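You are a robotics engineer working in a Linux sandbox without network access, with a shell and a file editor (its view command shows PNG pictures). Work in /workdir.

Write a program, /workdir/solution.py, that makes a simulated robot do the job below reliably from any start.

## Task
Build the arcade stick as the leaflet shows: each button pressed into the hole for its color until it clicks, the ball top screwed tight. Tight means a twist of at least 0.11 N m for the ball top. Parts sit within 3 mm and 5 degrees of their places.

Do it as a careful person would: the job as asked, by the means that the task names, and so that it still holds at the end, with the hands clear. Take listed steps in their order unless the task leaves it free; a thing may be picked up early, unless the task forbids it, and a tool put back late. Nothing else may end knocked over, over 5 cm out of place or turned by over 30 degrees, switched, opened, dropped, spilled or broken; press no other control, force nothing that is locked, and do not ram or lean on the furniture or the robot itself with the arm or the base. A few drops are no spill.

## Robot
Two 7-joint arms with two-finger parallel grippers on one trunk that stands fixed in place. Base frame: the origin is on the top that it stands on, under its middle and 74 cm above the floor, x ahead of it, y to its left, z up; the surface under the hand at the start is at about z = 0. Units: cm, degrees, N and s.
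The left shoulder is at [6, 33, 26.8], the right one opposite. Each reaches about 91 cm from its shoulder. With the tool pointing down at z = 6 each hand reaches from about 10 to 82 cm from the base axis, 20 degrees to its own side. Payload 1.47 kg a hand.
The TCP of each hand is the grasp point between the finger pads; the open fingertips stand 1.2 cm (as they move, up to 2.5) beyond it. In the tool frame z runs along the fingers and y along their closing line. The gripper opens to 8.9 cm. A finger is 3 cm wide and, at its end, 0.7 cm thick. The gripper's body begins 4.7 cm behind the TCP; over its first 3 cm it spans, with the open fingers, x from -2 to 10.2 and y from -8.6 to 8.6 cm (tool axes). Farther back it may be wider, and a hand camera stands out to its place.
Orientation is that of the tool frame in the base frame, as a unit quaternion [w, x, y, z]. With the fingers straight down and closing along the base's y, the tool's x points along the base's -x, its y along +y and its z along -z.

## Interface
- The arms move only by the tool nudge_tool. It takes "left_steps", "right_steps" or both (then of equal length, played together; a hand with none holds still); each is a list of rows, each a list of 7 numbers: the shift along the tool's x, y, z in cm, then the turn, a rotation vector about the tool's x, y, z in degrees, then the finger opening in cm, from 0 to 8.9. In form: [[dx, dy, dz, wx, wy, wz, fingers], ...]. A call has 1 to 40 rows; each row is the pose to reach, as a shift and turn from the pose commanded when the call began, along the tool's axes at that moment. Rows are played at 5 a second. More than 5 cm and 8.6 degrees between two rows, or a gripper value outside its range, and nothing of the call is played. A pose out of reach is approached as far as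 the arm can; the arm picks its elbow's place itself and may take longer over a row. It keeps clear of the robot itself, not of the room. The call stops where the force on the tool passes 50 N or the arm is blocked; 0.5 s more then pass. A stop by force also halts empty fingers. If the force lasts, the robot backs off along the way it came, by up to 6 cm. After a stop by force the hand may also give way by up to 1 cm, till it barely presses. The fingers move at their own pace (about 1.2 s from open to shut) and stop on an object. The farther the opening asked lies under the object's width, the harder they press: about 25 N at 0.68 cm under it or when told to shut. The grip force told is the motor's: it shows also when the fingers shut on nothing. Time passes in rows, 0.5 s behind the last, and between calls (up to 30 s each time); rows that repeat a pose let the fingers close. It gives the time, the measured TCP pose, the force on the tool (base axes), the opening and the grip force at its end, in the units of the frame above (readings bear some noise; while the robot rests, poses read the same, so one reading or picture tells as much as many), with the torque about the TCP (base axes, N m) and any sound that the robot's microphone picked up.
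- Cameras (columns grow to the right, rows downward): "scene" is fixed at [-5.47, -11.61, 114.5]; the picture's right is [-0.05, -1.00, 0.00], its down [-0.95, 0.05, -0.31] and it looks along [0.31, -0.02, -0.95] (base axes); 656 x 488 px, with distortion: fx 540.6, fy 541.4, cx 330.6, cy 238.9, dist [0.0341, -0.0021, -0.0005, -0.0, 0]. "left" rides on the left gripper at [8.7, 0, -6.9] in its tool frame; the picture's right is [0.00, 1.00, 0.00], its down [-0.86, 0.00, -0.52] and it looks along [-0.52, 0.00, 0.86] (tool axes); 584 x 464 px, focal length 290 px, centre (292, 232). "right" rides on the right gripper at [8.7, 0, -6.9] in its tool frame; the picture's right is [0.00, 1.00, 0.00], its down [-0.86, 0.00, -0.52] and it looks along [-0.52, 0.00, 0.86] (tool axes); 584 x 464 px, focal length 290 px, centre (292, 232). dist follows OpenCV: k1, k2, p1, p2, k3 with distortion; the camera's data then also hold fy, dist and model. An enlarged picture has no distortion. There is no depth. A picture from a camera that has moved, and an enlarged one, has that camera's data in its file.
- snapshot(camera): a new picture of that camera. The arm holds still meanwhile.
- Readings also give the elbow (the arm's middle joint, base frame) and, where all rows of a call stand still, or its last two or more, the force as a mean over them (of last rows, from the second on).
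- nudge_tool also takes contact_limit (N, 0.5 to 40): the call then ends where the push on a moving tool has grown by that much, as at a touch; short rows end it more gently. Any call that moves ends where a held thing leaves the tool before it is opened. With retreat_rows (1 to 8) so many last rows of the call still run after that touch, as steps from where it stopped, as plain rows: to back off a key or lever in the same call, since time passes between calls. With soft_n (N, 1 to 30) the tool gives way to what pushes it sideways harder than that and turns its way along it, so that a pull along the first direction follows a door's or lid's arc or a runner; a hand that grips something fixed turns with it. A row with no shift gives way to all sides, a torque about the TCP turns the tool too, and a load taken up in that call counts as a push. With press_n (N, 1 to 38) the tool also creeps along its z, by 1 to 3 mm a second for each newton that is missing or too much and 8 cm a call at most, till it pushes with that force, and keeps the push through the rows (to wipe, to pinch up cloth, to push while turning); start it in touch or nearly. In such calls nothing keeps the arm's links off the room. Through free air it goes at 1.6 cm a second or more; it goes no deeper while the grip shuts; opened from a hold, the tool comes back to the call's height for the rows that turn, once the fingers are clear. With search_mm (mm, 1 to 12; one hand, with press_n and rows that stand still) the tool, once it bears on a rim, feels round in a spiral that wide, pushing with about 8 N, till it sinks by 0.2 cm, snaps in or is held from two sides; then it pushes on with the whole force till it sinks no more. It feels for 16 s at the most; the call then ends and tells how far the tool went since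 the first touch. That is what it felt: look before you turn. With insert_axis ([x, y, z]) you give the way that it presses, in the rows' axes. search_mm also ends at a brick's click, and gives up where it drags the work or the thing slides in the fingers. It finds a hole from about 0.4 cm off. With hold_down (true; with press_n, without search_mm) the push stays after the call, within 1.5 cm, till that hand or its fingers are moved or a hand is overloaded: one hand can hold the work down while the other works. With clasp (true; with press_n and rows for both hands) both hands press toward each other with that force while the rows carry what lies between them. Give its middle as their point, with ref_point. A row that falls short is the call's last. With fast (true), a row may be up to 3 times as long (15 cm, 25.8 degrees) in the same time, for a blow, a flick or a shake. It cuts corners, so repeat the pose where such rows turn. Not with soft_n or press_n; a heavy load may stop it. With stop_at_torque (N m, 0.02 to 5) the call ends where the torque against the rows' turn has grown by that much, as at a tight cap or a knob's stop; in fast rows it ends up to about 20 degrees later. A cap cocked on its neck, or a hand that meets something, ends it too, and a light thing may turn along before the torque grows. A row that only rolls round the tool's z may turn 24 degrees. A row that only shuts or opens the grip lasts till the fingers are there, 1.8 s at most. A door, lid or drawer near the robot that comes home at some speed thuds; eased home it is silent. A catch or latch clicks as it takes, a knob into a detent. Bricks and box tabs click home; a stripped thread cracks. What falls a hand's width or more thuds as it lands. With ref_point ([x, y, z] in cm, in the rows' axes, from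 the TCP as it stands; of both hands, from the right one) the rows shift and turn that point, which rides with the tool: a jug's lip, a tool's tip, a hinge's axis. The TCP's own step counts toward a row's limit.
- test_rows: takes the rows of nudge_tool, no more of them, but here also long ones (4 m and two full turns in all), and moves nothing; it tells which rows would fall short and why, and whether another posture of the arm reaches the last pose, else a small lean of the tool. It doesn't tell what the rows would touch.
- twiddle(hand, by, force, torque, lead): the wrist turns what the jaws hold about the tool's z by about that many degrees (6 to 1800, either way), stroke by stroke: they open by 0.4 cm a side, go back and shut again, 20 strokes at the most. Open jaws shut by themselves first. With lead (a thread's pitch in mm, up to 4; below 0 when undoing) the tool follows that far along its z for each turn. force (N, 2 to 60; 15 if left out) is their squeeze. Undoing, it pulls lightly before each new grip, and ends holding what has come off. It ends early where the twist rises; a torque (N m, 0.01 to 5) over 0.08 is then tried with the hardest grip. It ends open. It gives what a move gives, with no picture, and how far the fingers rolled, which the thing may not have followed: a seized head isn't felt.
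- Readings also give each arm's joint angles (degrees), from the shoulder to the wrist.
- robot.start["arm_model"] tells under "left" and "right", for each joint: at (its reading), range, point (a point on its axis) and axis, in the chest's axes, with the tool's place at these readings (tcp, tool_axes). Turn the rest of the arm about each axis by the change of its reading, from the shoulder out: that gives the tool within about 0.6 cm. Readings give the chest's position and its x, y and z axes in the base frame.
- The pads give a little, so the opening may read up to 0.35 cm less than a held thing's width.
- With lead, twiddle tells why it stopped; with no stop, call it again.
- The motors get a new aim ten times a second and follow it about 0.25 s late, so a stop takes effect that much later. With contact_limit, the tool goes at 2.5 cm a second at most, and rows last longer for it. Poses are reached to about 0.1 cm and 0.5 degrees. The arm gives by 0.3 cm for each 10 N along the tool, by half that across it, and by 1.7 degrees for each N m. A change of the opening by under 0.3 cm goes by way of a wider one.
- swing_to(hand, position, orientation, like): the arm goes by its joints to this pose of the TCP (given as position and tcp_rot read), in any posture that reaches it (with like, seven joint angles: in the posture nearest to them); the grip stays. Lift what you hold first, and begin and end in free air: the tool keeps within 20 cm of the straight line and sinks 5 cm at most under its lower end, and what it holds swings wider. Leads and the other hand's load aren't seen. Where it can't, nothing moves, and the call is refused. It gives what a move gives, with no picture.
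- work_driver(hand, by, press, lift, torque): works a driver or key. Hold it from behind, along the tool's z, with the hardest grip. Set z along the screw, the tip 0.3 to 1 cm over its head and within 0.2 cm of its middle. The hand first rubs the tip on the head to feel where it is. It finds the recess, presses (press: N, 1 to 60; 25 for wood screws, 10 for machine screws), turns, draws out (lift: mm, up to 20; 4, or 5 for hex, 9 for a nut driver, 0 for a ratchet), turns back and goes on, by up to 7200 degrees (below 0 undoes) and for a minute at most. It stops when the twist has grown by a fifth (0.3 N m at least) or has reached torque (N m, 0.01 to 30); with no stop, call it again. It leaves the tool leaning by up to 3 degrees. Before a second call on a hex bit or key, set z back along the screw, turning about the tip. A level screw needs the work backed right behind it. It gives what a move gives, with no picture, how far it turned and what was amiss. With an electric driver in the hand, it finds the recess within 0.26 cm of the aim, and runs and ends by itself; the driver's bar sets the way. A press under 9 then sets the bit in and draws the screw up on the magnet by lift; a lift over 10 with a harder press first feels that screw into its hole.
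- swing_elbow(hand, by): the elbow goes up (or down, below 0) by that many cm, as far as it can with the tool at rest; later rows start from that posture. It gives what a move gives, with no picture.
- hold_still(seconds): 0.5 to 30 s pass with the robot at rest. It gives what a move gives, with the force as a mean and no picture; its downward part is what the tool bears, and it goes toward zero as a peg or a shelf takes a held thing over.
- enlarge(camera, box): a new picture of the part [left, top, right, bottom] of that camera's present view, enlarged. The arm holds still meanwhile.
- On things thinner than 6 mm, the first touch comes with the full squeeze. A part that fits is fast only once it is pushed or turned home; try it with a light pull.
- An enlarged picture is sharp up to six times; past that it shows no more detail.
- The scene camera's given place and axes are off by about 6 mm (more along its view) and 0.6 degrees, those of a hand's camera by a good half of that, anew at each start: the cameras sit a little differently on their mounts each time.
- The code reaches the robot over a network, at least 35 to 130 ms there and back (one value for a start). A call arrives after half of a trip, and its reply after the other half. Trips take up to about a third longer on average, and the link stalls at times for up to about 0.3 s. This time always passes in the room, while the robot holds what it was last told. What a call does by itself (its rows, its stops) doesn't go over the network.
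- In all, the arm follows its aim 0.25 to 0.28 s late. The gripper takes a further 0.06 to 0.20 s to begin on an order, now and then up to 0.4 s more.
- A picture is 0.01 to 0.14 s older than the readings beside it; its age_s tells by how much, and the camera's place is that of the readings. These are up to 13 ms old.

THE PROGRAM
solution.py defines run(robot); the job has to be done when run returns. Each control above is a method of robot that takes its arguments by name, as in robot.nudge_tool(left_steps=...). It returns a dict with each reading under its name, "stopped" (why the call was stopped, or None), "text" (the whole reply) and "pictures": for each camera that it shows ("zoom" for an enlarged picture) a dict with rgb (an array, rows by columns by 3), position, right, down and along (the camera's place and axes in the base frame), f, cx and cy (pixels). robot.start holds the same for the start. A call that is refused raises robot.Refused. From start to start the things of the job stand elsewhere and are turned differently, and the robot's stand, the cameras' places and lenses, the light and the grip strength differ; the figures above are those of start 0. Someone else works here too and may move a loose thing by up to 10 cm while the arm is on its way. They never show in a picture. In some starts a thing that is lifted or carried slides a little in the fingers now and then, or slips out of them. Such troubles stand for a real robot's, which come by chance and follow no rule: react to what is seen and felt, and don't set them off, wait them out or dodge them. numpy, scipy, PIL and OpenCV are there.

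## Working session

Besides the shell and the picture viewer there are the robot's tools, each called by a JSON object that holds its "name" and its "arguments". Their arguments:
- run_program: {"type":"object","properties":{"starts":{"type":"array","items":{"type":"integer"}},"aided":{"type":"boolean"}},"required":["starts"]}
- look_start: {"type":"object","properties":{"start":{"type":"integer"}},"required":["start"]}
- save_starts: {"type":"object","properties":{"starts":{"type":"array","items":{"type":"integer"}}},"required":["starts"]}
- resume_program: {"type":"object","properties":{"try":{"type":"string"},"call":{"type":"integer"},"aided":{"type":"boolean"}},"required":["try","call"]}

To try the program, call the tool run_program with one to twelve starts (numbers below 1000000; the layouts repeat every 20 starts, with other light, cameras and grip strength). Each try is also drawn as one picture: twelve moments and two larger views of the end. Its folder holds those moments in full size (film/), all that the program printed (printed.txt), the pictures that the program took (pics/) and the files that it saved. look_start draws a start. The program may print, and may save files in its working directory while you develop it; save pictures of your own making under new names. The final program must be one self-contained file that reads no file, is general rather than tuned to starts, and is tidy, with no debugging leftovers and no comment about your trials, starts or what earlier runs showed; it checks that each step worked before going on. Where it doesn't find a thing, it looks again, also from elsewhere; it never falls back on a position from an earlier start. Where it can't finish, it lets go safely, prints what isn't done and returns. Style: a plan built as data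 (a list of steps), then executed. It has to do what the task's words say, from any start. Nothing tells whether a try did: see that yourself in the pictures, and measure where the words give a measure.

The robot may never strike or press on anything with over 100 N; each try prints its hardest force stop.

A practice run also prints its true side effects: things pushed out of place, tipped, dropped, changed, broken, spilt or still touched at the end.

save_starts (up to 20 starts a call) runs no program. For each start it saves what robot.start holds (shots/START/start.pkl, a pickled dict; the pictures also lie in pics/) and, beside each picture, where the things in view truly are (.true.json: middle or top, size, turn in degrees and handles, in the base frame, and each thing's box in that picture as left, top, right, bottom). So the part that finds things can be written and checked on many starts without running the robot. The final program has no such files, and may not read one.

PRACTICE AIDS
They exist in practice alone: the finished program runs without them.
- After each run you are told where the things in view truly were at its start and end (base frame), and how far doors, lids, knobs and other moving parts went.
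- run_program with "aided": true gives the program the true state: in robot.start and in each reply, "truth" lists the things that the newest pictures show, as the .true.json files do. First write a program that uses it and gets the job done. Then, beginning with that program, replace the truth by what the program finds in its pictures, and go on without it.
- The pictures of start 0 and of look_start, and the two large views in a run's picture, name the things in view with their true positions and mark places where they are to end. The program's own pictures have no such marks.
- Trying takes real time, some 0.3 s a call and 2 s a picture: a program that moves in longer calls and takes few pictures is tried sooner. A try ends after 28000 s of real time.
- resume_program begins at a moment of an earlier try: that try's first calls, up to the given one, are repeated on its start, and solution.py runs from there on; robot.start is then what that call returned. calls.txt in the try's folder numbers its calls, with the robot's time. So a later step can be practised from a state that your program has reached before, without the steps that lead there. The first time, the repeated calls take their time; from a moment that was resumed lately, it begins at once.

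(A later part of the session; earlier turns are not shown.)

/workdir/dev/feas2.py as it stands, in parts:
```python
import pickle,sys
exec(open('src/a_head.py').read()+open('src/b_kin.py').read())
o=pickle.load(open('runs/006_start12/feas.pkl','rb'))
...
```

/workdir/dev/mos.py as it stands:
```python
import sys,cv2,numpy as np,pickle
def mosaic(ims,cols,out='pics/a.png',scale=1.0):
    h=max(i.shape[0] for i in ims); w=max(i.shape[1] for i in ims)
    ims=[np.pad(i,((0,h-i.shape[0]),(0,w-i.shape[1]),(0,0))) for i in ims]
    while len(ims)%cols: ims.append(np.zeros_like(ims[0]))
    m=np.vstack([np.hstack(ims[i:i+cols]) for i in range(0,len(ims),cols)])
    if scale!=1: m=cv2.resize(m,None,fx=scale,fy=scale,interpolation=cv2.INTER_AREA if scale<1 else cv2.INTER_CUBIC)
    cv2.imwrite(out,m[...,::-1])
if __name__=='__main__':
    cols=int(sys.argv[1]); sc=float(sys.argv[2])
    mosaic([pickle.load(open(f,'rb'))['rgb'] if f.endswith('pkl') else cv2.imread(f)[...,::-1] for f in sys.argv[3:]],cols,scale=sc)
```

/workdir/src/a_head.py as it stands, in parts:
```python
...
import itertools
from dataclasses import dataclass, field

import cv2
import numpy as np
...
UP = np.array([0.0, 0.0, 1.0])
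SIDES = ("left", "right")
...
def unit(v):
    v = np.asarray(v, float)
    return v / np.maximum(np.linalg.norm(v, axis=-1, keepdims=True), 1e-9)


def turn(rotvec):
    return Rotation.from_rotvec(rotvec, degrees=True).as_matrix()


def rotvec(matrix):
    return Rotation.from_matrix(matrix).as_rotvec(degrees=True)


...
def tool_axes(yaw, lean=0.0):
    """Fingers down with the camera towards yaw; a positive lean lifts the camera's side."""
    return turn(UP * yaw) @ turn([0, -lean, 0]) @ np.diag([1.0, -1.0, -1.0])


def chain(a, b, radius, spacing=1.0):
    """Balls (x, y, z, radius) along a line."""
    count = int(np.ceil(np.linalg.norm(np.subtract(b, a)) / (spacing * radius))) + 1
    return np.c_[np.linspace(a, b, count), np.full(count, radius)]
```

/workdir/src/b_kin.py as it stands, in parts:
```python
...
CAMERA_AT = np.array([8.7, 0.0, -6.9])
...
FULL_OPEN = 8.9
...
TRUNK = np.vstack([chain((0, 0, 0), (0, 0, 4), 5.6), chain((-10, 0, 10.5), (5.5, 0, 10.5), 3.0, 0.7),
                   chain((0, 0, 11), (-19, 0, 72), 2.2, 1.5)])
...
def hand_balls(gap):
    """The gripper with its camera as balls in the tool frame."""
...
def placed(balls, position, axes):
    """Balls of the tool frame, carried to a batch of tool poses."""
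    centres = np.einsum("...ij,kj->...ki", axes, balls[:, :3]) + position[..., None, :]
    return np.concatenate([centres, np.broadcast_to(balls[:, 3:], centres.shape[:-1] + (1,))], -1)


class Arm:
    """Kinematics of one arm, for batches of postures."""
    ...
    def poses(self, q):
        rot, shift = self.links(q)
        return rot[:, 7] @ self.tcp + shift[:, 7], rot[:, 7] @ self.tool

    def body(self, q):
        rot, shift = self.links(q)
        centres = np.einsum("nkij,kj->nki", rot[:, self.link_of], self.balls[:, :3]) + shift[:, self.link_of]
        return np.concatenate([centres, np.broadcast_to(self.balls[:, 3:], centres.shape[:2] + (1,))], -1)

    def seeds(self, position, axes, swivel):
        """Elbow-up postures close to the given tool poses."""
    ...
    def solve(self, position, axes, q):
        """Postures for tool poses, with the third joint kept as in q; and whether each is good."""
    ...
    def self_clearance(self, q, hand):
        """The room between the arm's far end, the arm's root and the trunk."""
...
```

View /workdir/pics/a.png

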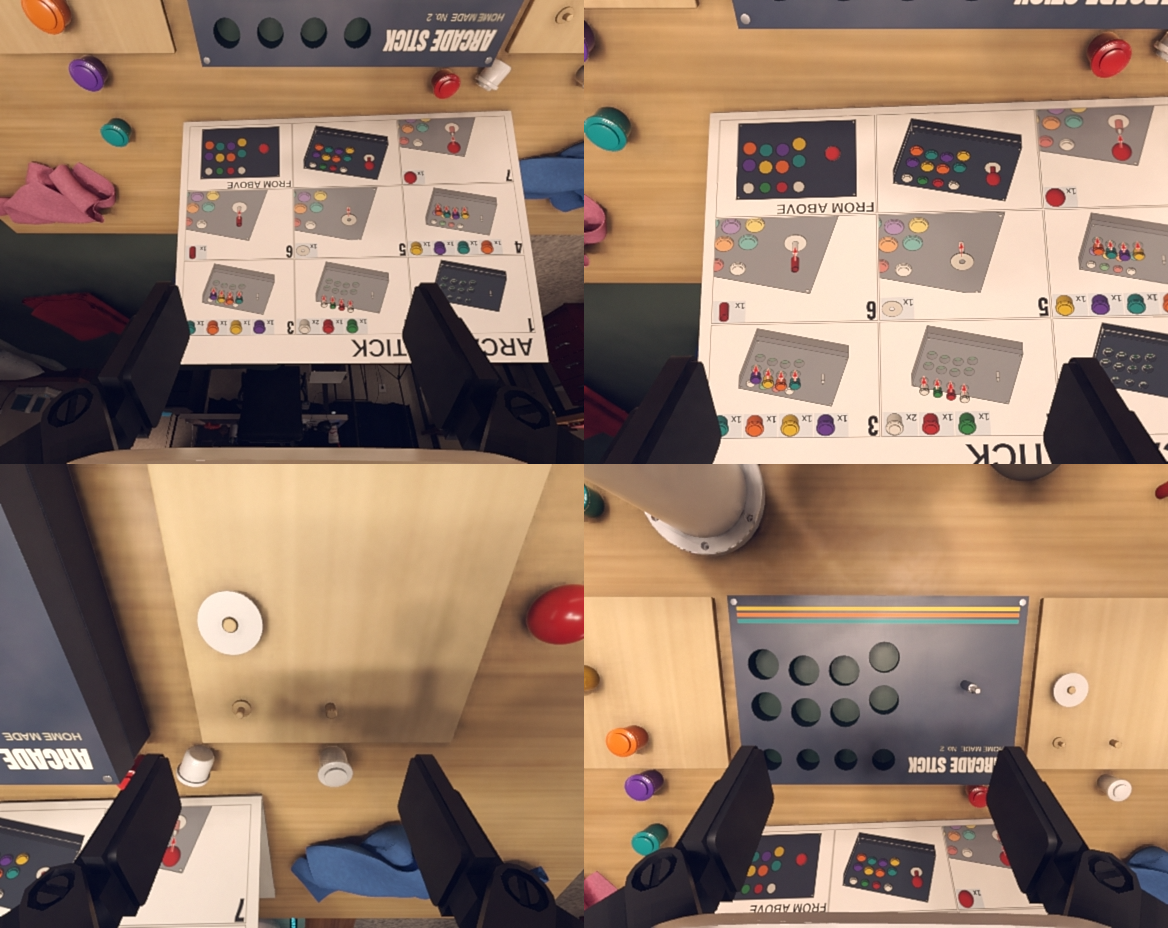

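```bash
cd /workdir; python3 - <<'E'
import pickle,numpy as np
for s in range(0,40,2):
    d=pickle.load(open(f'shots/{s}/start.pkl','rb'))
    print(s,d['left_position'],d['left_tcp_rot'],d['right_position'],d['right_tcp_rot'],d['chest position'],round(d['pictures']['left']['f'],1))
z=pickle.load(open('runs/003_start0/leafz.pkl','rb'));l=pickle.load(open('runs/003_start0/leaf.pkl','rb'))
print({k:v for k,v in z.items() if k!='rgb'});print({k:v for k,v in l.items() if k!='rgb'})
L=pickle.load(open('dev/layouts.pkl','rb'))
for s in range(20): print(s,[(t['name'][:9],t.get('centre'),t.get('yaw')) for t in L[s] if any(k in t['name'] for k in('leaf','board','towel'))])
print([t for t in L[0] if 'towel' in t['name']],[t for t in L[3] if 'towel' in t['name']])
E
```

```text
0 [46.28, -0.18, 36.58] [0.0, 0.0, 1.0, 0.0] [10.17, -72.87, 27.26] [0.0, 0.0, 1.0, 0.0] [-0.0, 0.0, 26.8] 290.2
2 [40.29, 22.8, 33.26] [0.001, 0.0, 1.0, 0.0] [38.07, -9.19, 32.16] [0.0, 0.0, 1.0, 0.0] [-0.0, 0.01, 26.8] 290.2
4 [46.26, -1.46, 33.34] [0.0, 0.0, 1.0, 0.0] [11.99, -72.58, 25.98] [0.0, 0.0, 1.0, 0.0] [-0.01, -0.0, 26.81] 290.2
6 [37.92, 51.65, 29.61] [0.0, 0.0, 1.0, 0.0] [39.09, 2.29, 36.2] [0.0, 0.0, 1.0, 0.0] [-0.02, 0.02, 26.8] 290.2
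8 [41.84, 19.81, 26.1] [0.001, 0.0, 1.0, 0.0] [37.71, -10.51, 29.52] [0.0, 0.0, 1.0, 0.0] [-0.0, -0.01, 26.79] 290.2
10 [46.25, -1.36, 31.1] [0.0, 0.0, 1.0, 0.0] [37.32, -27.38, 36.99] [0.001, 0.001, 1.0, 0.0] [0.01, -0.01, 26.81] 290.2
12 [37.62, 26.88, 35.23] [0.001, 0.0, 1.0, 0.0] [38.38, -7.89, 29.33] [0.0, 0.0, 1.0, 0.0] [-0.0, -0.01, 26.8] 290.2
14 [46.64, 23.43, 28.41] [0.0, 0.0, 1.0, 0.0] [36.92, -13.05, 35.76] [0.0, 0.0, 1.0, 0.0] [0.01, 0.01, 26.8] 290.2
16 [34.94, 52.54, 33.18] [0.0, 0.0, 1.0, 0.0] [46.25, 1.4, 26.95] [0.0, 0.0, 1.0, 0.0] [0.02, -0.01, 26.8] 290.2
18 [43.73, 47.82, 35.05] [0.0, 0.0, 1.0, 0.0] [39.0, 3.51, 29.57] [0.0, 0.0, 1.0, 0.0] [-0.01, -0.01, 26.78] 290.2
20 [46.16, -3.44, 26.71] [0.0, 0.0, 1.0, 0.0] [10.14, -72.82, 29.05] [0.0, 0.0, 1.0, 0.0] [0.01, 0.01, 26.81] 290.2
22 [34.96, 17.62, 33.36] [0.0, 0.0, 1.0, 0.0] [36.97, -12.96, 33.09] [0.0, 0.0, 1.0, 0.0] [-0.02, -0.0, 26.81] 290.2
24 [46.23, -2.19, 29.19] [0.0, 0.0, 1.0, 0.0] [11.99, -72.61, 32.87] [0.0, 0.0, 1.0, 0.0] [-0.01, 0.01, 26.79] 290.2
26 [39.39, 47.35, 29.25] [0.0, 0.0, 1.0, 0.0] [46.27, 0.74, 35.27] [0.0, 0.0, 1.0, 0.0] [0.01, 0.02, 26.79] 290.2
28 [33.32, 20.54, 35.3] [0.0, 0.0, 1.0, 0.0] [35.86, -15.7, 34.95] [0.0, 0.0, 1.0, 0.0] [-0.01, 0.0, 26.81] 290.2
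30 [38.84, 4.99, 33.99] [0.0, 0.0, 1.0, 0.0] [24.85, -68.34, 32.64] [0.0, 0.0, 1.0, 0.0] [0.01, -0.0, 26.79] 290.2
32 [38.26, 37.34, 34.4] [0.0, 0.0, 1.0, 0.0] [49.87, -10.61, 27.6] [0.0, 0.0, 1.0, 0.0] [0.02, -0.02, 26.8] 290.2
34 [39.93, 23.39, 26.41] [0.0, 0.0, 1.0, 0.0] [37.68, -10.72, 29.35] [0.0, 0.0, 1.0, 0.0] [-0.01, 0.01, 26.8] 290.2
36 [28.64, 43.52, 27.03] [0.0, 0.0, 1.0, 0.0] [45.37, 9.16, 28.72] [0.0, 0.0, 1.0, 0.0] [0.0, 0.01, 26.8] 290.2
38 [35.47, 36.75, 35.42] [0.0, 0.0, 1.0, 0.0] [46.28, 1.5, 31.72] [0.0, 0.0, 1.0, 0.0] [0.0, -0.02, 26.79] 290.2
{'position': array([ 24.39, -19.81,  35.49]), 'right': array([9.e-04, 1.e+00, 1.e-04]), 'down': array([ 6.287e-01, -7.000e-04,  7.776e-01]), 'along': array([ 7.776e-01, -6.000e-04, -6.287e-01]), 'f': 441.4, 'cx': 292.0, 'cy': 280.7, 'age_s': 0.037}
{'position': array([ 24.37, -19.8 ,  35.51]), 'right': array([ 1.4e-03,  1.0e+00, -7.0e-04]), 'down': array([ 6.287e-01, -4.000e-04,  7.776e-01]), 'along': array([ 0.7776, -0.0014, -0.6287]), 'f': 290.2, 'cx': 292.0, 'cy': 232.0, 'age_s': 0.027}
0 []
1 []
2 [('leaflet', [59.9, -0.5, 13.3], -82.0)]
3 []
4 [('leaflet', [52.4, -20.7, 13.3], -90.0), ('blue dish', [53.6, 23.5, 1.9], None), ('stick par', [26.5, 13.0, 1.2], -90.0)]
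5 []
6 [('stick par', [31.5, 48.0, 1.2], -90.0)]
7 [('leaflet', [58.2, -12.0, 13.3], -91.0), ('big butto', [31.5, -48.0, 0.5], -90.0)]
8 []
9 []
10 []
11 [('stick par', [31.4, 19.6, 1.2], -90.0)]
12 []
13 [('stick par', [31.5, 18.0, 1.2], -90.0), ('blue dish', [58.7, 28.6, 1.9], None)]
14 [('stick par', [31.5, 28.0, 1.2], -90.0), ('blue dish', [58.6, 38.5, 1.9], None)]
15 []
16 [('leaflet', [58.2, 17.2, 13.3], -89.0), ('big butto', [31.5, -8.0, 0.5], -90.0), ('stick par', [32.1, 49.8, 1.2], -88.0)]
17 [('stick par', [31.5, 28.0, 1.2], -90.0)]
18 []
19 []
[] []
```

```bash
cd /workdir; cat > src/c_robot.py <<'E'


# ---------------------------------------------------------------- pictures and hands

class View:
    """A picture and its camera's place, corrected by what is known of the mount."""

    def __init__(self, picture, mount=np.zeros(6), blind=np.zeros((0, 4))):
        given = Rotation.from_matrix(np.column_stack([picture[k] for k in ("right", "down", "along")])).as_matrix()
        self.picture, self.blind = picture, blind
        self.position, self.axes = picture["position"] + given @ mount[:3], given @ turn(mount[3:])
        self.f, self.centre = picture["f"], np.array([picture["cx"], picture["cy"]]) - 0.5
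        self.size = np.array(picture["rgb"].shape[1::-1])

    def project(self, points):
        local = (np.asarray(points) - self.position) @ self.axes
        return self.centre + self.f * local[..., :2] / np.maximum(local[..., 2:], 0.1)

    def ray(self, pixels):
        flat = (np.asarray(pixels, float) - self.centre) / self.f
        return unit(np.concatenate([flat, np.ones(flat.shape[:-1] + (1,))], -1) @ self.axes.T)

    def on_level(self, pixels, z):
        ray = self.ray(pixels)
        return self.position + ray * (z - self.position[2]) / np.minimum(ray[..., 2:], -0.05)

    def scale(self, point):
        """Pixels per cm at this point."""
        return self.f / max((point - self.position) @ self.axes[:, 2], 1.0)

    def inside(self, pixels, margin=0):
        return ((pixels >= margin) & (pixels <= self.size - 1 - margin)).all(-1)

    def shows(self, points, margin=0):
        """Which points lie in the picture and not behind the robot."""
        pixels = self.project(points)
        return self.inside(pixels, margin) & (self.pick(self.open_view, pixels) > 0)

    def pick(self, image, pixels):
        cell = np.clip(np.rint(pixels), 0, self.size - 1).astype(int)
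        return image[cell[..., 1], cell[..., 0]]

    @cached_property
    def open_view(self):
        mask = np.ones(self.size[::-1], np.uint8)
        for *centre, radius in self.blind:
            towards, far = unit(centre - self.position), np.linalg.norm(centre - self.position)
            if far > radius and towards @ self.axes[:, 2] > 0.2:
                rim = self.project(circle(centre, towards, radius * far / np.sqrt(far ** 2 - radius ** 2), 16)[0])
                cv2.fillConvexPoly(mask, np.clip(rim, -9999, 9999).astype(np.int32), 0)
        return mask

    @cached_property
    def light(self):
        return (self.picture["rgb"].astype(np.float32) / 255) ** 2.2

    @cached_property
    def logs(self):
        return np.log(cv2.GaussianBlur(self.picture["rgb"].astype(np.float32), (0, 0), 0.8) + 10)

    @cached_property
    def colours(self):
        return colour_map(self.logs)


class Hand:
    """One arm with its gripper and camera."""

    def __init__(self, robot, side):
        self.robot, self.side, self.arm = robot, side, Arm(robot.start, side)
        self.other, self.mount, self.sounds = None, np.zeros(6), []
        self.read(robot.start)
        self.position, self.axes = self.pose
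        self.asked = min(self.gap, FULL_OPEN)

    def read(self, reply):
        w, *xyz = reply[f"{self.side}_tcp_rot"]
        self.pose = np.array(reply[f"{self.side}_position"]), Rotation.from_quat([*xyz, w]).as_matrix()
        self.q, self.gap = np.array(reply[f"{self.side}_joint angles"]), reply[f"{self.side}_finger_gap"]

    def call(self, control, **arguments):
        reply = getattr(self.robot, control)(**arguments)
        self.read(reply)
        self.other.read(reply)
        self.sounds.append(str(reply.get("heard", "")))
        if reply["stopped"] or control != "nudge_tool" or "press_n" in arguments:
            self.position, self.axes = self.pose
        return reply

    def shape(self):
        """The whole arm as balls."""
        return np.vstack([self.arm.body(self.q[None])[0], placed(hand_balls(self.gap), *self.pose)])

    def rows(self, position, axes, step):
        shift, twist = (position - self.position) @ self.axes, rotvec(self.axes.T @ axes)
        count = int(np.clip(np.ceil(max(np.linalg.norm(shift) / step, np.linalg.norm(twist) / 6)), 1, 38))
        return [[*(shift * k / count).tolist(), *(twist * k / count).tolist(), float(self.asked)]
                for k in range(1, count + 1)]

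    def slide(self, position, step=1.5, **options):
        """Moves the tool along a straight line; gives why it stopped early, or None."""
        rows = self.rows(position, self.axes, step)
        self.position = np.array(position)
        return self.call("nudge_tool", **{f"{self.side}_steps": rows + rows[-1:]}, **options)["stopped"]

    def fingers(self, gap):
        self.asked = float(np.clip(gap, 0, FULL_OPEN))
        self.slide(self.position)

    def swing(self, q):
        """Goes to a posture by the joints; gives why it stopped early, or None."""
        position, axes = (a[0] for a in self.arm.poses(q[None]))
        *xyz, w = Rotation.from_matrix(axes).as_quat().tolist()
        stopped = self.call("swing_to", hand=self.side, position=position.tolist(), orientation=[w, *xyz],
                            like=q.tolist())["stopped"]
        if not stopped:
            self.position, self.axes = position, axes
        return stopped

    def look(self):
        blind = np.vstack([self.shape(), self.other.shape(), TRUNK])
        return View(self.robot.snapshot(camera=self.side)["pictures"][self.side], self.mount, blind)

    def look_closer(self, view, point, radius):
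        """An enlarged picture of a ball of this radius around a point of the present view."""
        half = min(max(radius * view.scale(point) / view.size[1], 1 / 12), 0.5) * view.size
        middle = np.clip(view.project(point) + 0.5, half, view.size - half)
        box = np.rint(np.r_[middle - half, middle + half]).astype(int).tolist()
        return View(self.robot.enlarge(camera=self.side, box=box)["pictures"]["zoom"], self.mount, view.blind)
E
python3 - <<'E'
s=open('src/a_head.py').read()
s=s.replace("from dataclasses import dataclass, field\n","from dataclasses import dataclass, field\nfrom functools import cached_property, lru_cache\n")
s=s.replace('''def chain(''','''def across(axis):
    """Two directions square to an axis and to each other."""
    first = unit(np.cross(axis, UP if abs(axis[2]) < 0.9 else [0, 1, 0]))
    return first, np.cross(axis, first)


def circle(centre, axis, radius, count):
    """Points of a circle, and its tangents there."""
    (first, second), phase = across(axis), np.arange(count)[:, None] * 2 * np.pi / count
    outward = np.cos(phase) * first + np.sin(phase) * second
    return centre + radius * outward, np.cross(axis, outward)


def chain(''')
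open('src/a_head.py','w').write(s)
E
cat > dev/exp_survey.py <<'E'

import pickle,time
def camera_pose(at,yaw,lean):
    R=tool_axes(yaw,lean); return np.array(at,float)-R@CAMERA_AT,R
def run(robot):
    t0=time.time()
    H={s:Hand(robot,s) for s in SIDES}; H['left'].other=H['right']; H['right'].other=H['left']
    def go(h,p,R):
        q,ok=h.arm.solve(p[None],R[None],h.arm.seeds(p[None],R[None],0))
        assert ok[0],(p,q)
        r=h.swing(q[0])
        if r: print(r)
    def park(h):
        m=-h.arm.mirror; go(h,np.array([20,62*m,40.]),tool_axes(70*m))
    for h in H.values():
        h.asked=8.9; h.slide(np.r_[h.position[:2],42],step=4)
    for h in H.values(): park(h)
    out=[]; truth=[]
    for h in H.values():
        m=-h.arm.mirror
        for (x,y,z),yaw,lean in [((27,14,52),180,8),((30,48,52),90,25),((36,27,52),0,12),((22,4,52),-60,10)]:
            go(h,*camera_pose((x,y*m,z),yaw*m,lean))
            r=robot.snapshot(camera=h.side); truth+=r['truth']
            out.append(dict(side=h.side,pic=r['pictures'][h.side],blind=np.vstack([h.shape(),h.other.shape(),TRUNK]),q=h.q))
        park(h)
    pickle.dump((out,truth,{k:v for k,v in robot.start.items() if k!='pictures'}),open('survey.pkl','wb'))
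    print(time.time()-t0)
E
cat src/a_head.py src/b_kin.py src/c_robot.py dev/exp_survey.py > solution.py
python3 - <<'E'
exec(open('solution.py').read())
st=pickle.load(open('shots/0/start.pkl','rb'))
A=Arm(st,'left')
np.set_printoptions(precision=1,suppress=True)
for (x,y,z),yaw,lean in [((27,14,52),180,8),((30,48,52),90,25),((36,27,52),0,12),((22,4,52),-60,10)]:
    p,R=camera_pose((x,y,z),yaw,lean)
    q,ok=A.solve(p[None],R[None],A.seeds(p[None],R[None],0)); print(p,q,ok,A.self_clearance(q,hand_balls(8.9)))
E
```

```text
[34.7 14.  44. ] [[  30.4  -15.8    0.    97.     4.2  105.6 -148.7]] [ True] [16.2]
[30.  43.  42.1] [[  2.1 -43.5   0.  125.1 -25.3  98.5  88.3]] [ True] [17.4]
[28.9 27.  43.4] [[ 18.8 -51.1   0.  125.3  -3.9  94.4  18.1]] [ True] [17.4]
[18.3 10.4 43.7] [[ 61.7 -46.    0.  122.1  -0.3  93.9   1.7]] [ True] [17.9]
```

{"name": "run_program", "arguments": {"starts": [0,1,3,16], "aided": true}}

```text
start 0: the program ran to its end; ended at 43 s after 22 calls; force stops 0; side effects: none; picture: runs/010_start0/film.png
truly, at the start (base frame, cm): arcade stick case middle [26.5, -15.0, 4.7], turned -90.0 degrees; dust washer middle [26.5, 6.5, 1.9], turned -90.0 degrees; shaft cover middle [5.9, 14.5, 1.3], turned 58.0 degrees; ball top middle [26.0, 26.4, 1.7], turned 122.0 degrees; big teal button middle [45.7, -43.5, 1.4], turned 111.0 degrees; big orange button middle [32.3, -43.4, 2.3], turned 36.0 degrees; big yellow button middle [30.8, -56.5, 1.4], turned -75.0 degrees; big purple button middle [38.2, -43.1, 1.4], turned -116.0 degrees; big yellow button middle [25.3, -47.9, 2.3], turned -46.0 degrees; big purple button middle [39.0, -59.4, 1.4], turned -97.0 degrees; big teal button middle [7.1, -44.9, 1.4], turned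 -65.0 degrees; big orange button middle [24.6, -58.8, 1.4], turned -106.0 degrees; small white button middle [38.6, 2.3, 1.3], turned -117.0 degrees; small red button middle [39.4, -2.8, 1.4], turned -77.0 degrees; small green button middle [19.0, 29.8, 1.4], turned 147.0 degrees; small white button middle [38.5, 13.6, 1.4], turned 125.0 degrees
truly, at the end (base frame, cm): arcade stick case middle [26.5, -15.0, 4.7], turned -90.0 degrees; dust washer middle [26.5, 6.5, 1.9], turned -90.0 degrees; shaft cover middle [5.9, 14.5, 1.3], turned 58.0 degrees; ball top middle [26.0, 26.4, 1.7], turned 122.0 degrees; big teal button middle [45.7, -43.5, 1.4], turned 111.0 degrees; big orange button middle [32.3, -43.4, 2.3], turned 36.0 degrees; big yellow button middle [30.8, -56.5, 1.4], turned -75.0 degrees; big purple button middle [38.2, -43.1, 1.4], turned -116.0 degrees; big yellow button middle [25.3, -47.9, 2.3], turned -46.0 degrees; big purple button middle [39.0, -59.4, 1.4], turned -97.0 degrees; big teal button middle [7.1, -44.9, 1.4], turned -65.0 degrees; big orange button middle [24.6, -58.8, 1.4], turned -106.0 degrees; small white button middle [38.6, 2.3, 1.3], turned -117.0 degrees; small red button middle [39.4, -2.8, 1.4], turned -77.0 degrees; small green button middle [19.0, 29.8, 1.4], turned 147.0 degrees; small white button middle [38.5, 13.6, 1.4], turned 125.0 degrees
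50.56401777267456

start 1: the program ran to its end; ended at 44 s after 22 calls; force stops 0; side effects: none; picture: runs/010_start1/film.png
truly, at the start (base frame, cm): arcade stick case middle [26.5, -15.0, 4.7], turned -90.0 degrees; dust washer middle [26.5, 6.5, 1.9], turned -90.0 degrees; shaft cover middle [38.3, 12.7, 0.7], turned -91.0 degrees; ball top middle [12.4, 1.5, 1.7], turned -155.0 degrees; big teal button middle [26.5, -43.0, 2.3], turned -90.0 degrees; big orange button middle [8.8, -24.6, 1.4], turned -124.0 degrees; big yellow button middle [36.2, -54.4, 1.8], turned 35.0 degrees; big purple button middle [42.6, -55.6, 1.4], turned -142.0 degrees; big yellow button middle [38.0, -45.9, 1.8], turned 98.0 degrees; big purple button middle [8.1, -58.0, 1.4], turned 165.0 degrees; big teal button middle [8.4, -44.7, 1.4], turned 146.0 degrees; big orange button middle [27.8, -56.1, 1.6], turned 176.0 degrees; small white button middle [8.4, 11.2, 1.4], turned -96.0 degrees; small red button middle [26.5, 13.0, 2.3], turned -90.0 degrees; small green button middle [12.8, -6.3, 1.4], turned -144.0 degrees; small white button middle [41.8, 18.2, 1.4], turned 99.0 degrees
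truly, at the end (base frame, cm): arcade stick case middle [26.5, -15.0, 4.7], turned -90.0 degrees; dust washer middle [26.5, 6.5, 1.9], turned -90.0 degrees; shaft cover middle [38.3, 12.7, 0.7], turned -91.0 degrees; ball top middle [12.4, 1.5, 1.7], turned -155.0 degrees; big teal button middle [26.5, -43.0, 2.3], turned -90.0 degrees; big orange button middle [8.8, -24.6, 1.4], turned -124.0 degrees; big yellow button middle [36.2, -54.4, 1.8], turned 35.0 degrees; big purple button middle [42.6, -55.6, 1.4], turned -142.0 degrees; big yellow button middle [38.0, -45.9, 1.8], turned 98.0 degrees; big purple button middle [8.1, -58.0, 1.4], turned 165.0 degrees; big teal button middle [8.4, -44.7, 1.4], turned 146.0 degrees; big orange button middle [27.8, -56.1, 1.6], turned 176.0 degrees; small white button middle [8.4, 11.2, 1.4], turned -96.0 degrees; small red button middle [26.5, 13.0, 2.3], turned -90.0 degrees; small green button middle [12.8, -6.3, 1.4], turned -144.0 degrees; small white button middle [41.8, 18.2, 1.4], turned 99.0 degrees
51.617223501205444

start 3: the program ran to its end; ended at 44 s after 22 calls; force stops 0; side effects: none; picture: runs/010_start3/film.png
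truly, at the start (base frame, cm): arcade stick case middle [31.5, 0.0, 4.7], turned -90.0 degrees; dust washer middle [31.5, 21.5, 1.9], turned -90.0 degrees; shaft cover middle [16.7, 15.0, 1.3], turned -135.0 degrees; ball top middle [43.7, 29.2, 1.7], turned -1.0 degrees; big teal button middle [23.9, -37.6, 2.3], turned -138.0 degrees; big orange button middle [15.4, 3.1, 1.4], turned -93.0 degrees; big yellow button middle [52.0, -24.1, 1.4], turned -124.0 degrees; big purple button middle [37.1, -46.9, 1.4], turned 60.0 degrees; big yellow button middle [24.6, -43.6, 1.4], turned -17.0 degrees; big purple button middle [49.2, -30.3, 1.4], turned -98.0 degrees; big teal button middle [37.7, -36.7, 2.3], turned -154.0 degrees; big orange button middle [31.5, -34.5, 2.3], turned -90.0 degrees; small white button middle [29.8, 43.0, 1.4], turned 86.0 degrees; small red button middle [16.3, 28.6, 1.4], turned 61.0 degrees; small green button middle [20.8, 43.8, 1.4], turned -75.0 degrees; small white button middle [19.0, 15.3, 1.3], turned 125.0 degrees
truly, at the end (base frame, cm): arcade stick case middle [31.5, 0.0, 4.7], turned -90.0 degrees; dust washer middle [31.5, 21.5, 1.9], turned -90.0 degrees; shaft cover middle [16.7, 15.0, 1.3], turned -135.0 degrees; ball top middle [43.7, 29.2, 1.7], turned -1.0 degrees; big teal button middle [23.9, -37.6, 2.3], turned -138.0 degrees; big orange button middle [15.4, 3.1, 1.4], turned -93.0 degrees; big yellow button middle [52.0, -24.1, 1.4], turned -124.0 degrees; big purple button middle [37.1, -46.9, 1.4], turned 60.0 degrees; big yellow button middle [24.6, -43.6, 1.4], turned -17.0 degrees; big purple button middle [49.2, -30.3, 1.4], turned -98.0 degrees; big teal button middle [37.7, -36.7, 2.3], turned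 -154.0 degrees; big orange button middle [31.5, -34.5, 2.3], turned -90.0 degrees; small white button middle [29.8, 43.0, 1.4], turned 86.0 degrees; small red button middle [16.3, 28.6, 1.4], turned 61.0 degrees; small green button middle [20.8, 43.8, 1.4], turned -75.0 degrees; small white button middle [19.0, 15.3, 1.3], turned 125.0 degrees
51.43889379501343

start 16: the program ran to its end; ended at 44 s after 22 calls; force stops 0; side effects: none; picture: runs/010_start16/film.png
truly, at the start (base frame, cm): arcade stick case middle [31.5, 20.0, 4.7], turned -90.0 degrees; dust washer middle [32.3, 43.3, 1.9], turned -88.0 degrees; shaft cover middle [42.7, 36.9, 1.3], turned 24.0 degrees; ball top middle [52.2, 47.7, 1.7], turned 69.0 degrees; big yellow button middle [43.9, -5.3, 1.4], turned 177.0 degrees; big purple button middle [35.1, -14.7, 2.3], turned -6.0 degrees; big purple button middle [41.5, -22.5, 1.4], turned -2.0 degrees; big teal button middle [59.3, -9.5, 1.4], turned 122.0 degrees; big orange button middle [37.1, -1.9, 2.3], turned 19.0 degrees; small white button middle [15.2, 57.9, 1.4], turned -51.0 degrees; small red button middle [14.8, 38.2, 1.4], turned -116.0 degrees; small green button middle [17.4, 21.9, 1.4], turned 53.0 degrees; small white button middle [15.8, 50.3, 1.4], turned -25.0 degrees; leaflet middle [58.2, 17.2, 13.3], turned -89.0 degrees; big button board middle [31.5, -8.0, 0.5], turned -90.0 degrees; stick parts board middle [32.1, 49.8, 1.2], turned -88.0 degrees
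truly, at the end (base frame, cm): arcade stick case middle [31.5, 20.0, 4.7], turned -90.0 degrees; dust washer middle [32.3, 43.3, 1.9], turned -88.0 degrees; shaft cover middle [42.7, 36.9, 1.3], turned 24.0 degrees; ball top middle [52.2, 47.7, 1.7], turned 69.0 degrees; big teal button middle [9.4, -11.5, 1.4], turned 1.0 degrees; big orange button middle [16.0, 4.7, 1.4], turned 157.0 degrees; big yellow button middle [43.9, -5.3, 1.4], turned 177.0 degrees; big purple button middle [35.1, -14.7, 2.3], turned -6.0 degrees; big yellow button middle [15.7, -16.2, 1.4], turned 74.0 degrees; big purple button middle [41.5, -22.5, 1.4], turned -2.0 degrees; big teal button middle [59.3, -9.5, 1.4], turned 122.0 degrees; big orange button middle [37.1, -1.9, 2.3], turned 19.0 degrees; small white button middle [15.2, 57.9, 1.4], turned -51.0 degrees; small red button middle [14.8, 38.2, 1.4], turned -116.0 degrees; small green button middle [17.4, 21.9, 1.4], turned 53.0 degrees; small white button middle [15.8, 50.3, 1.4], turned -25.0 degrees
51.96506476402283
```

```bash
ls /workdir/runs
```

```text
002_start1
003_start0
004_start11
005_start5
006_start12
007_start10
008_start10
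010_start0
010_start1
010_start16
010_start3
```

```bash
cd /workdir; python3 - <<'E'
import pickle,sys
sys.path.insert(0,'dev')
from mos import *
o,t,s=pickle.load(open('runs/010_start1/survey.pkl','rb'))
mosaic([v['pic']['rgb'] for v in o],3,scale=.9)
E
```

```text
(no output)
```

View /workdir/pics/a.png

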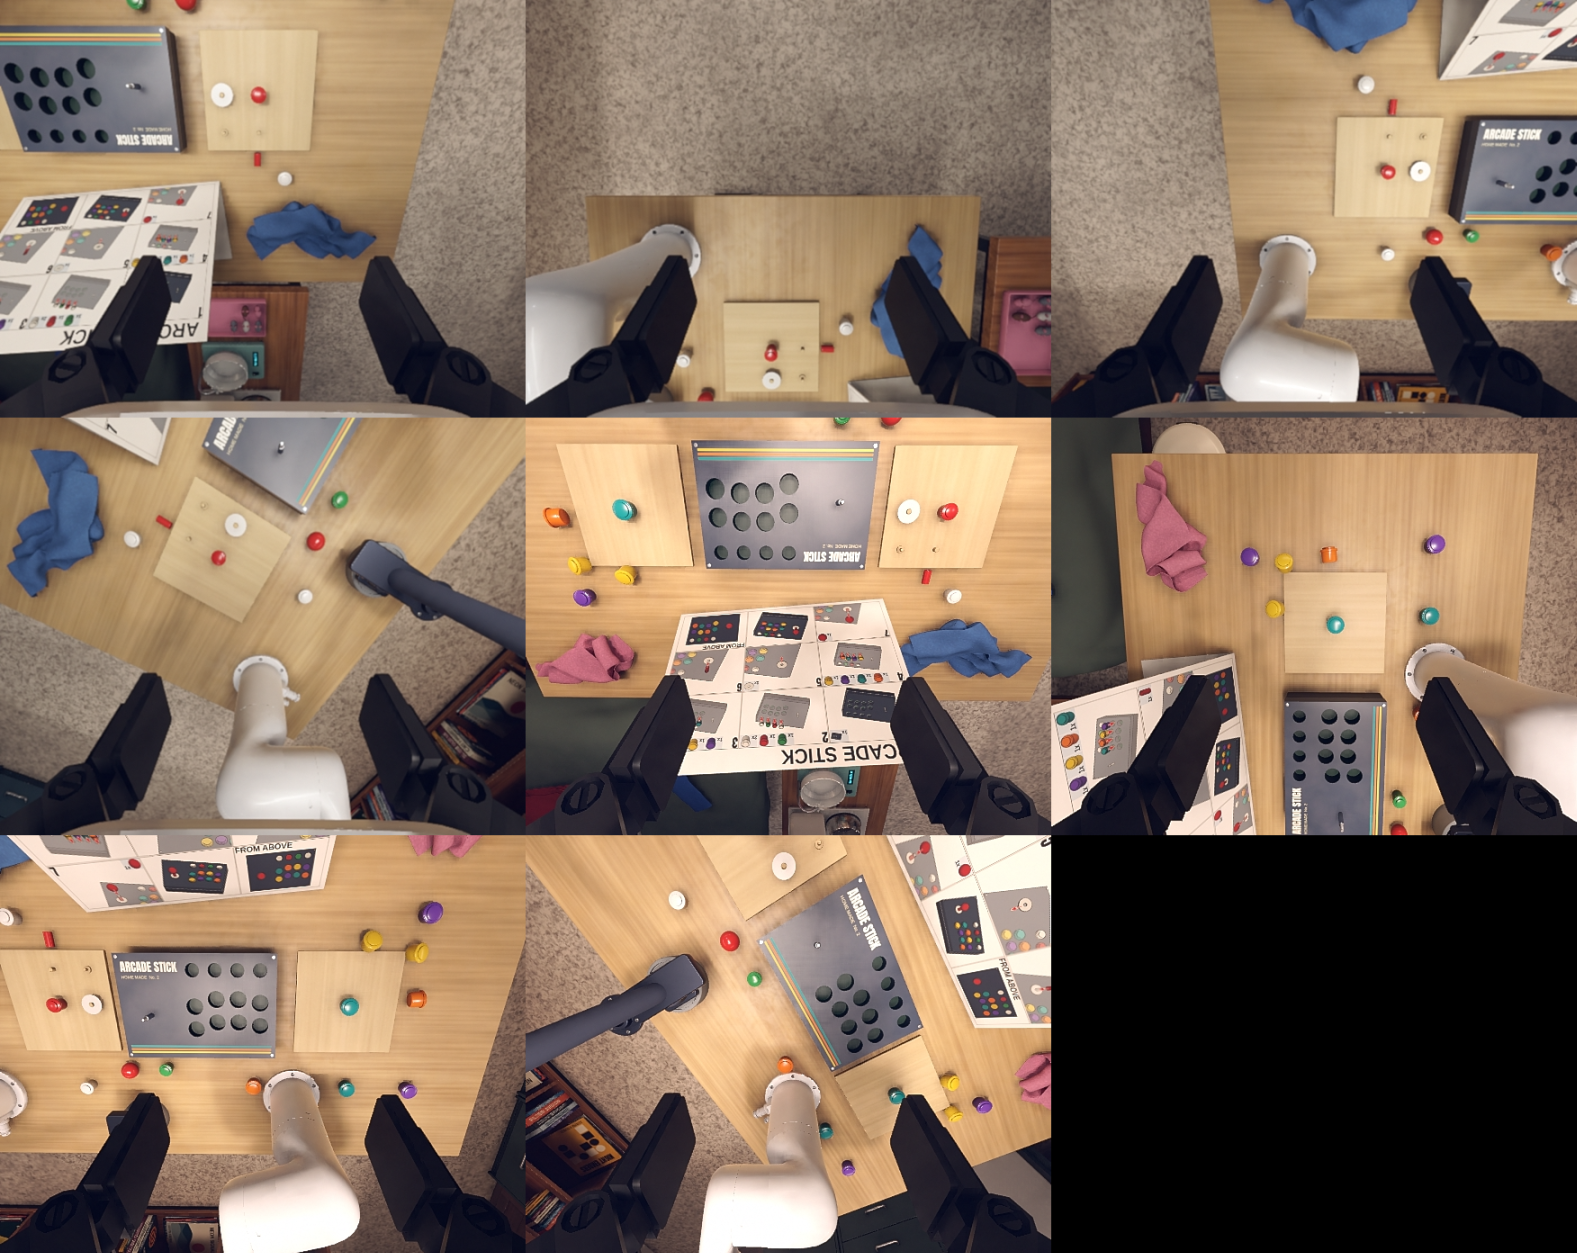

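```bash
cd /workdir; sed -i 's/((30,48,52),90,25)/((30,46,52),90,15)/' dev/exp_survey.py; cat src/a_head.py src/b_kin.py src/c_robot.py dev/exp_survey.py > solution.py
```

```text
(no output)
```

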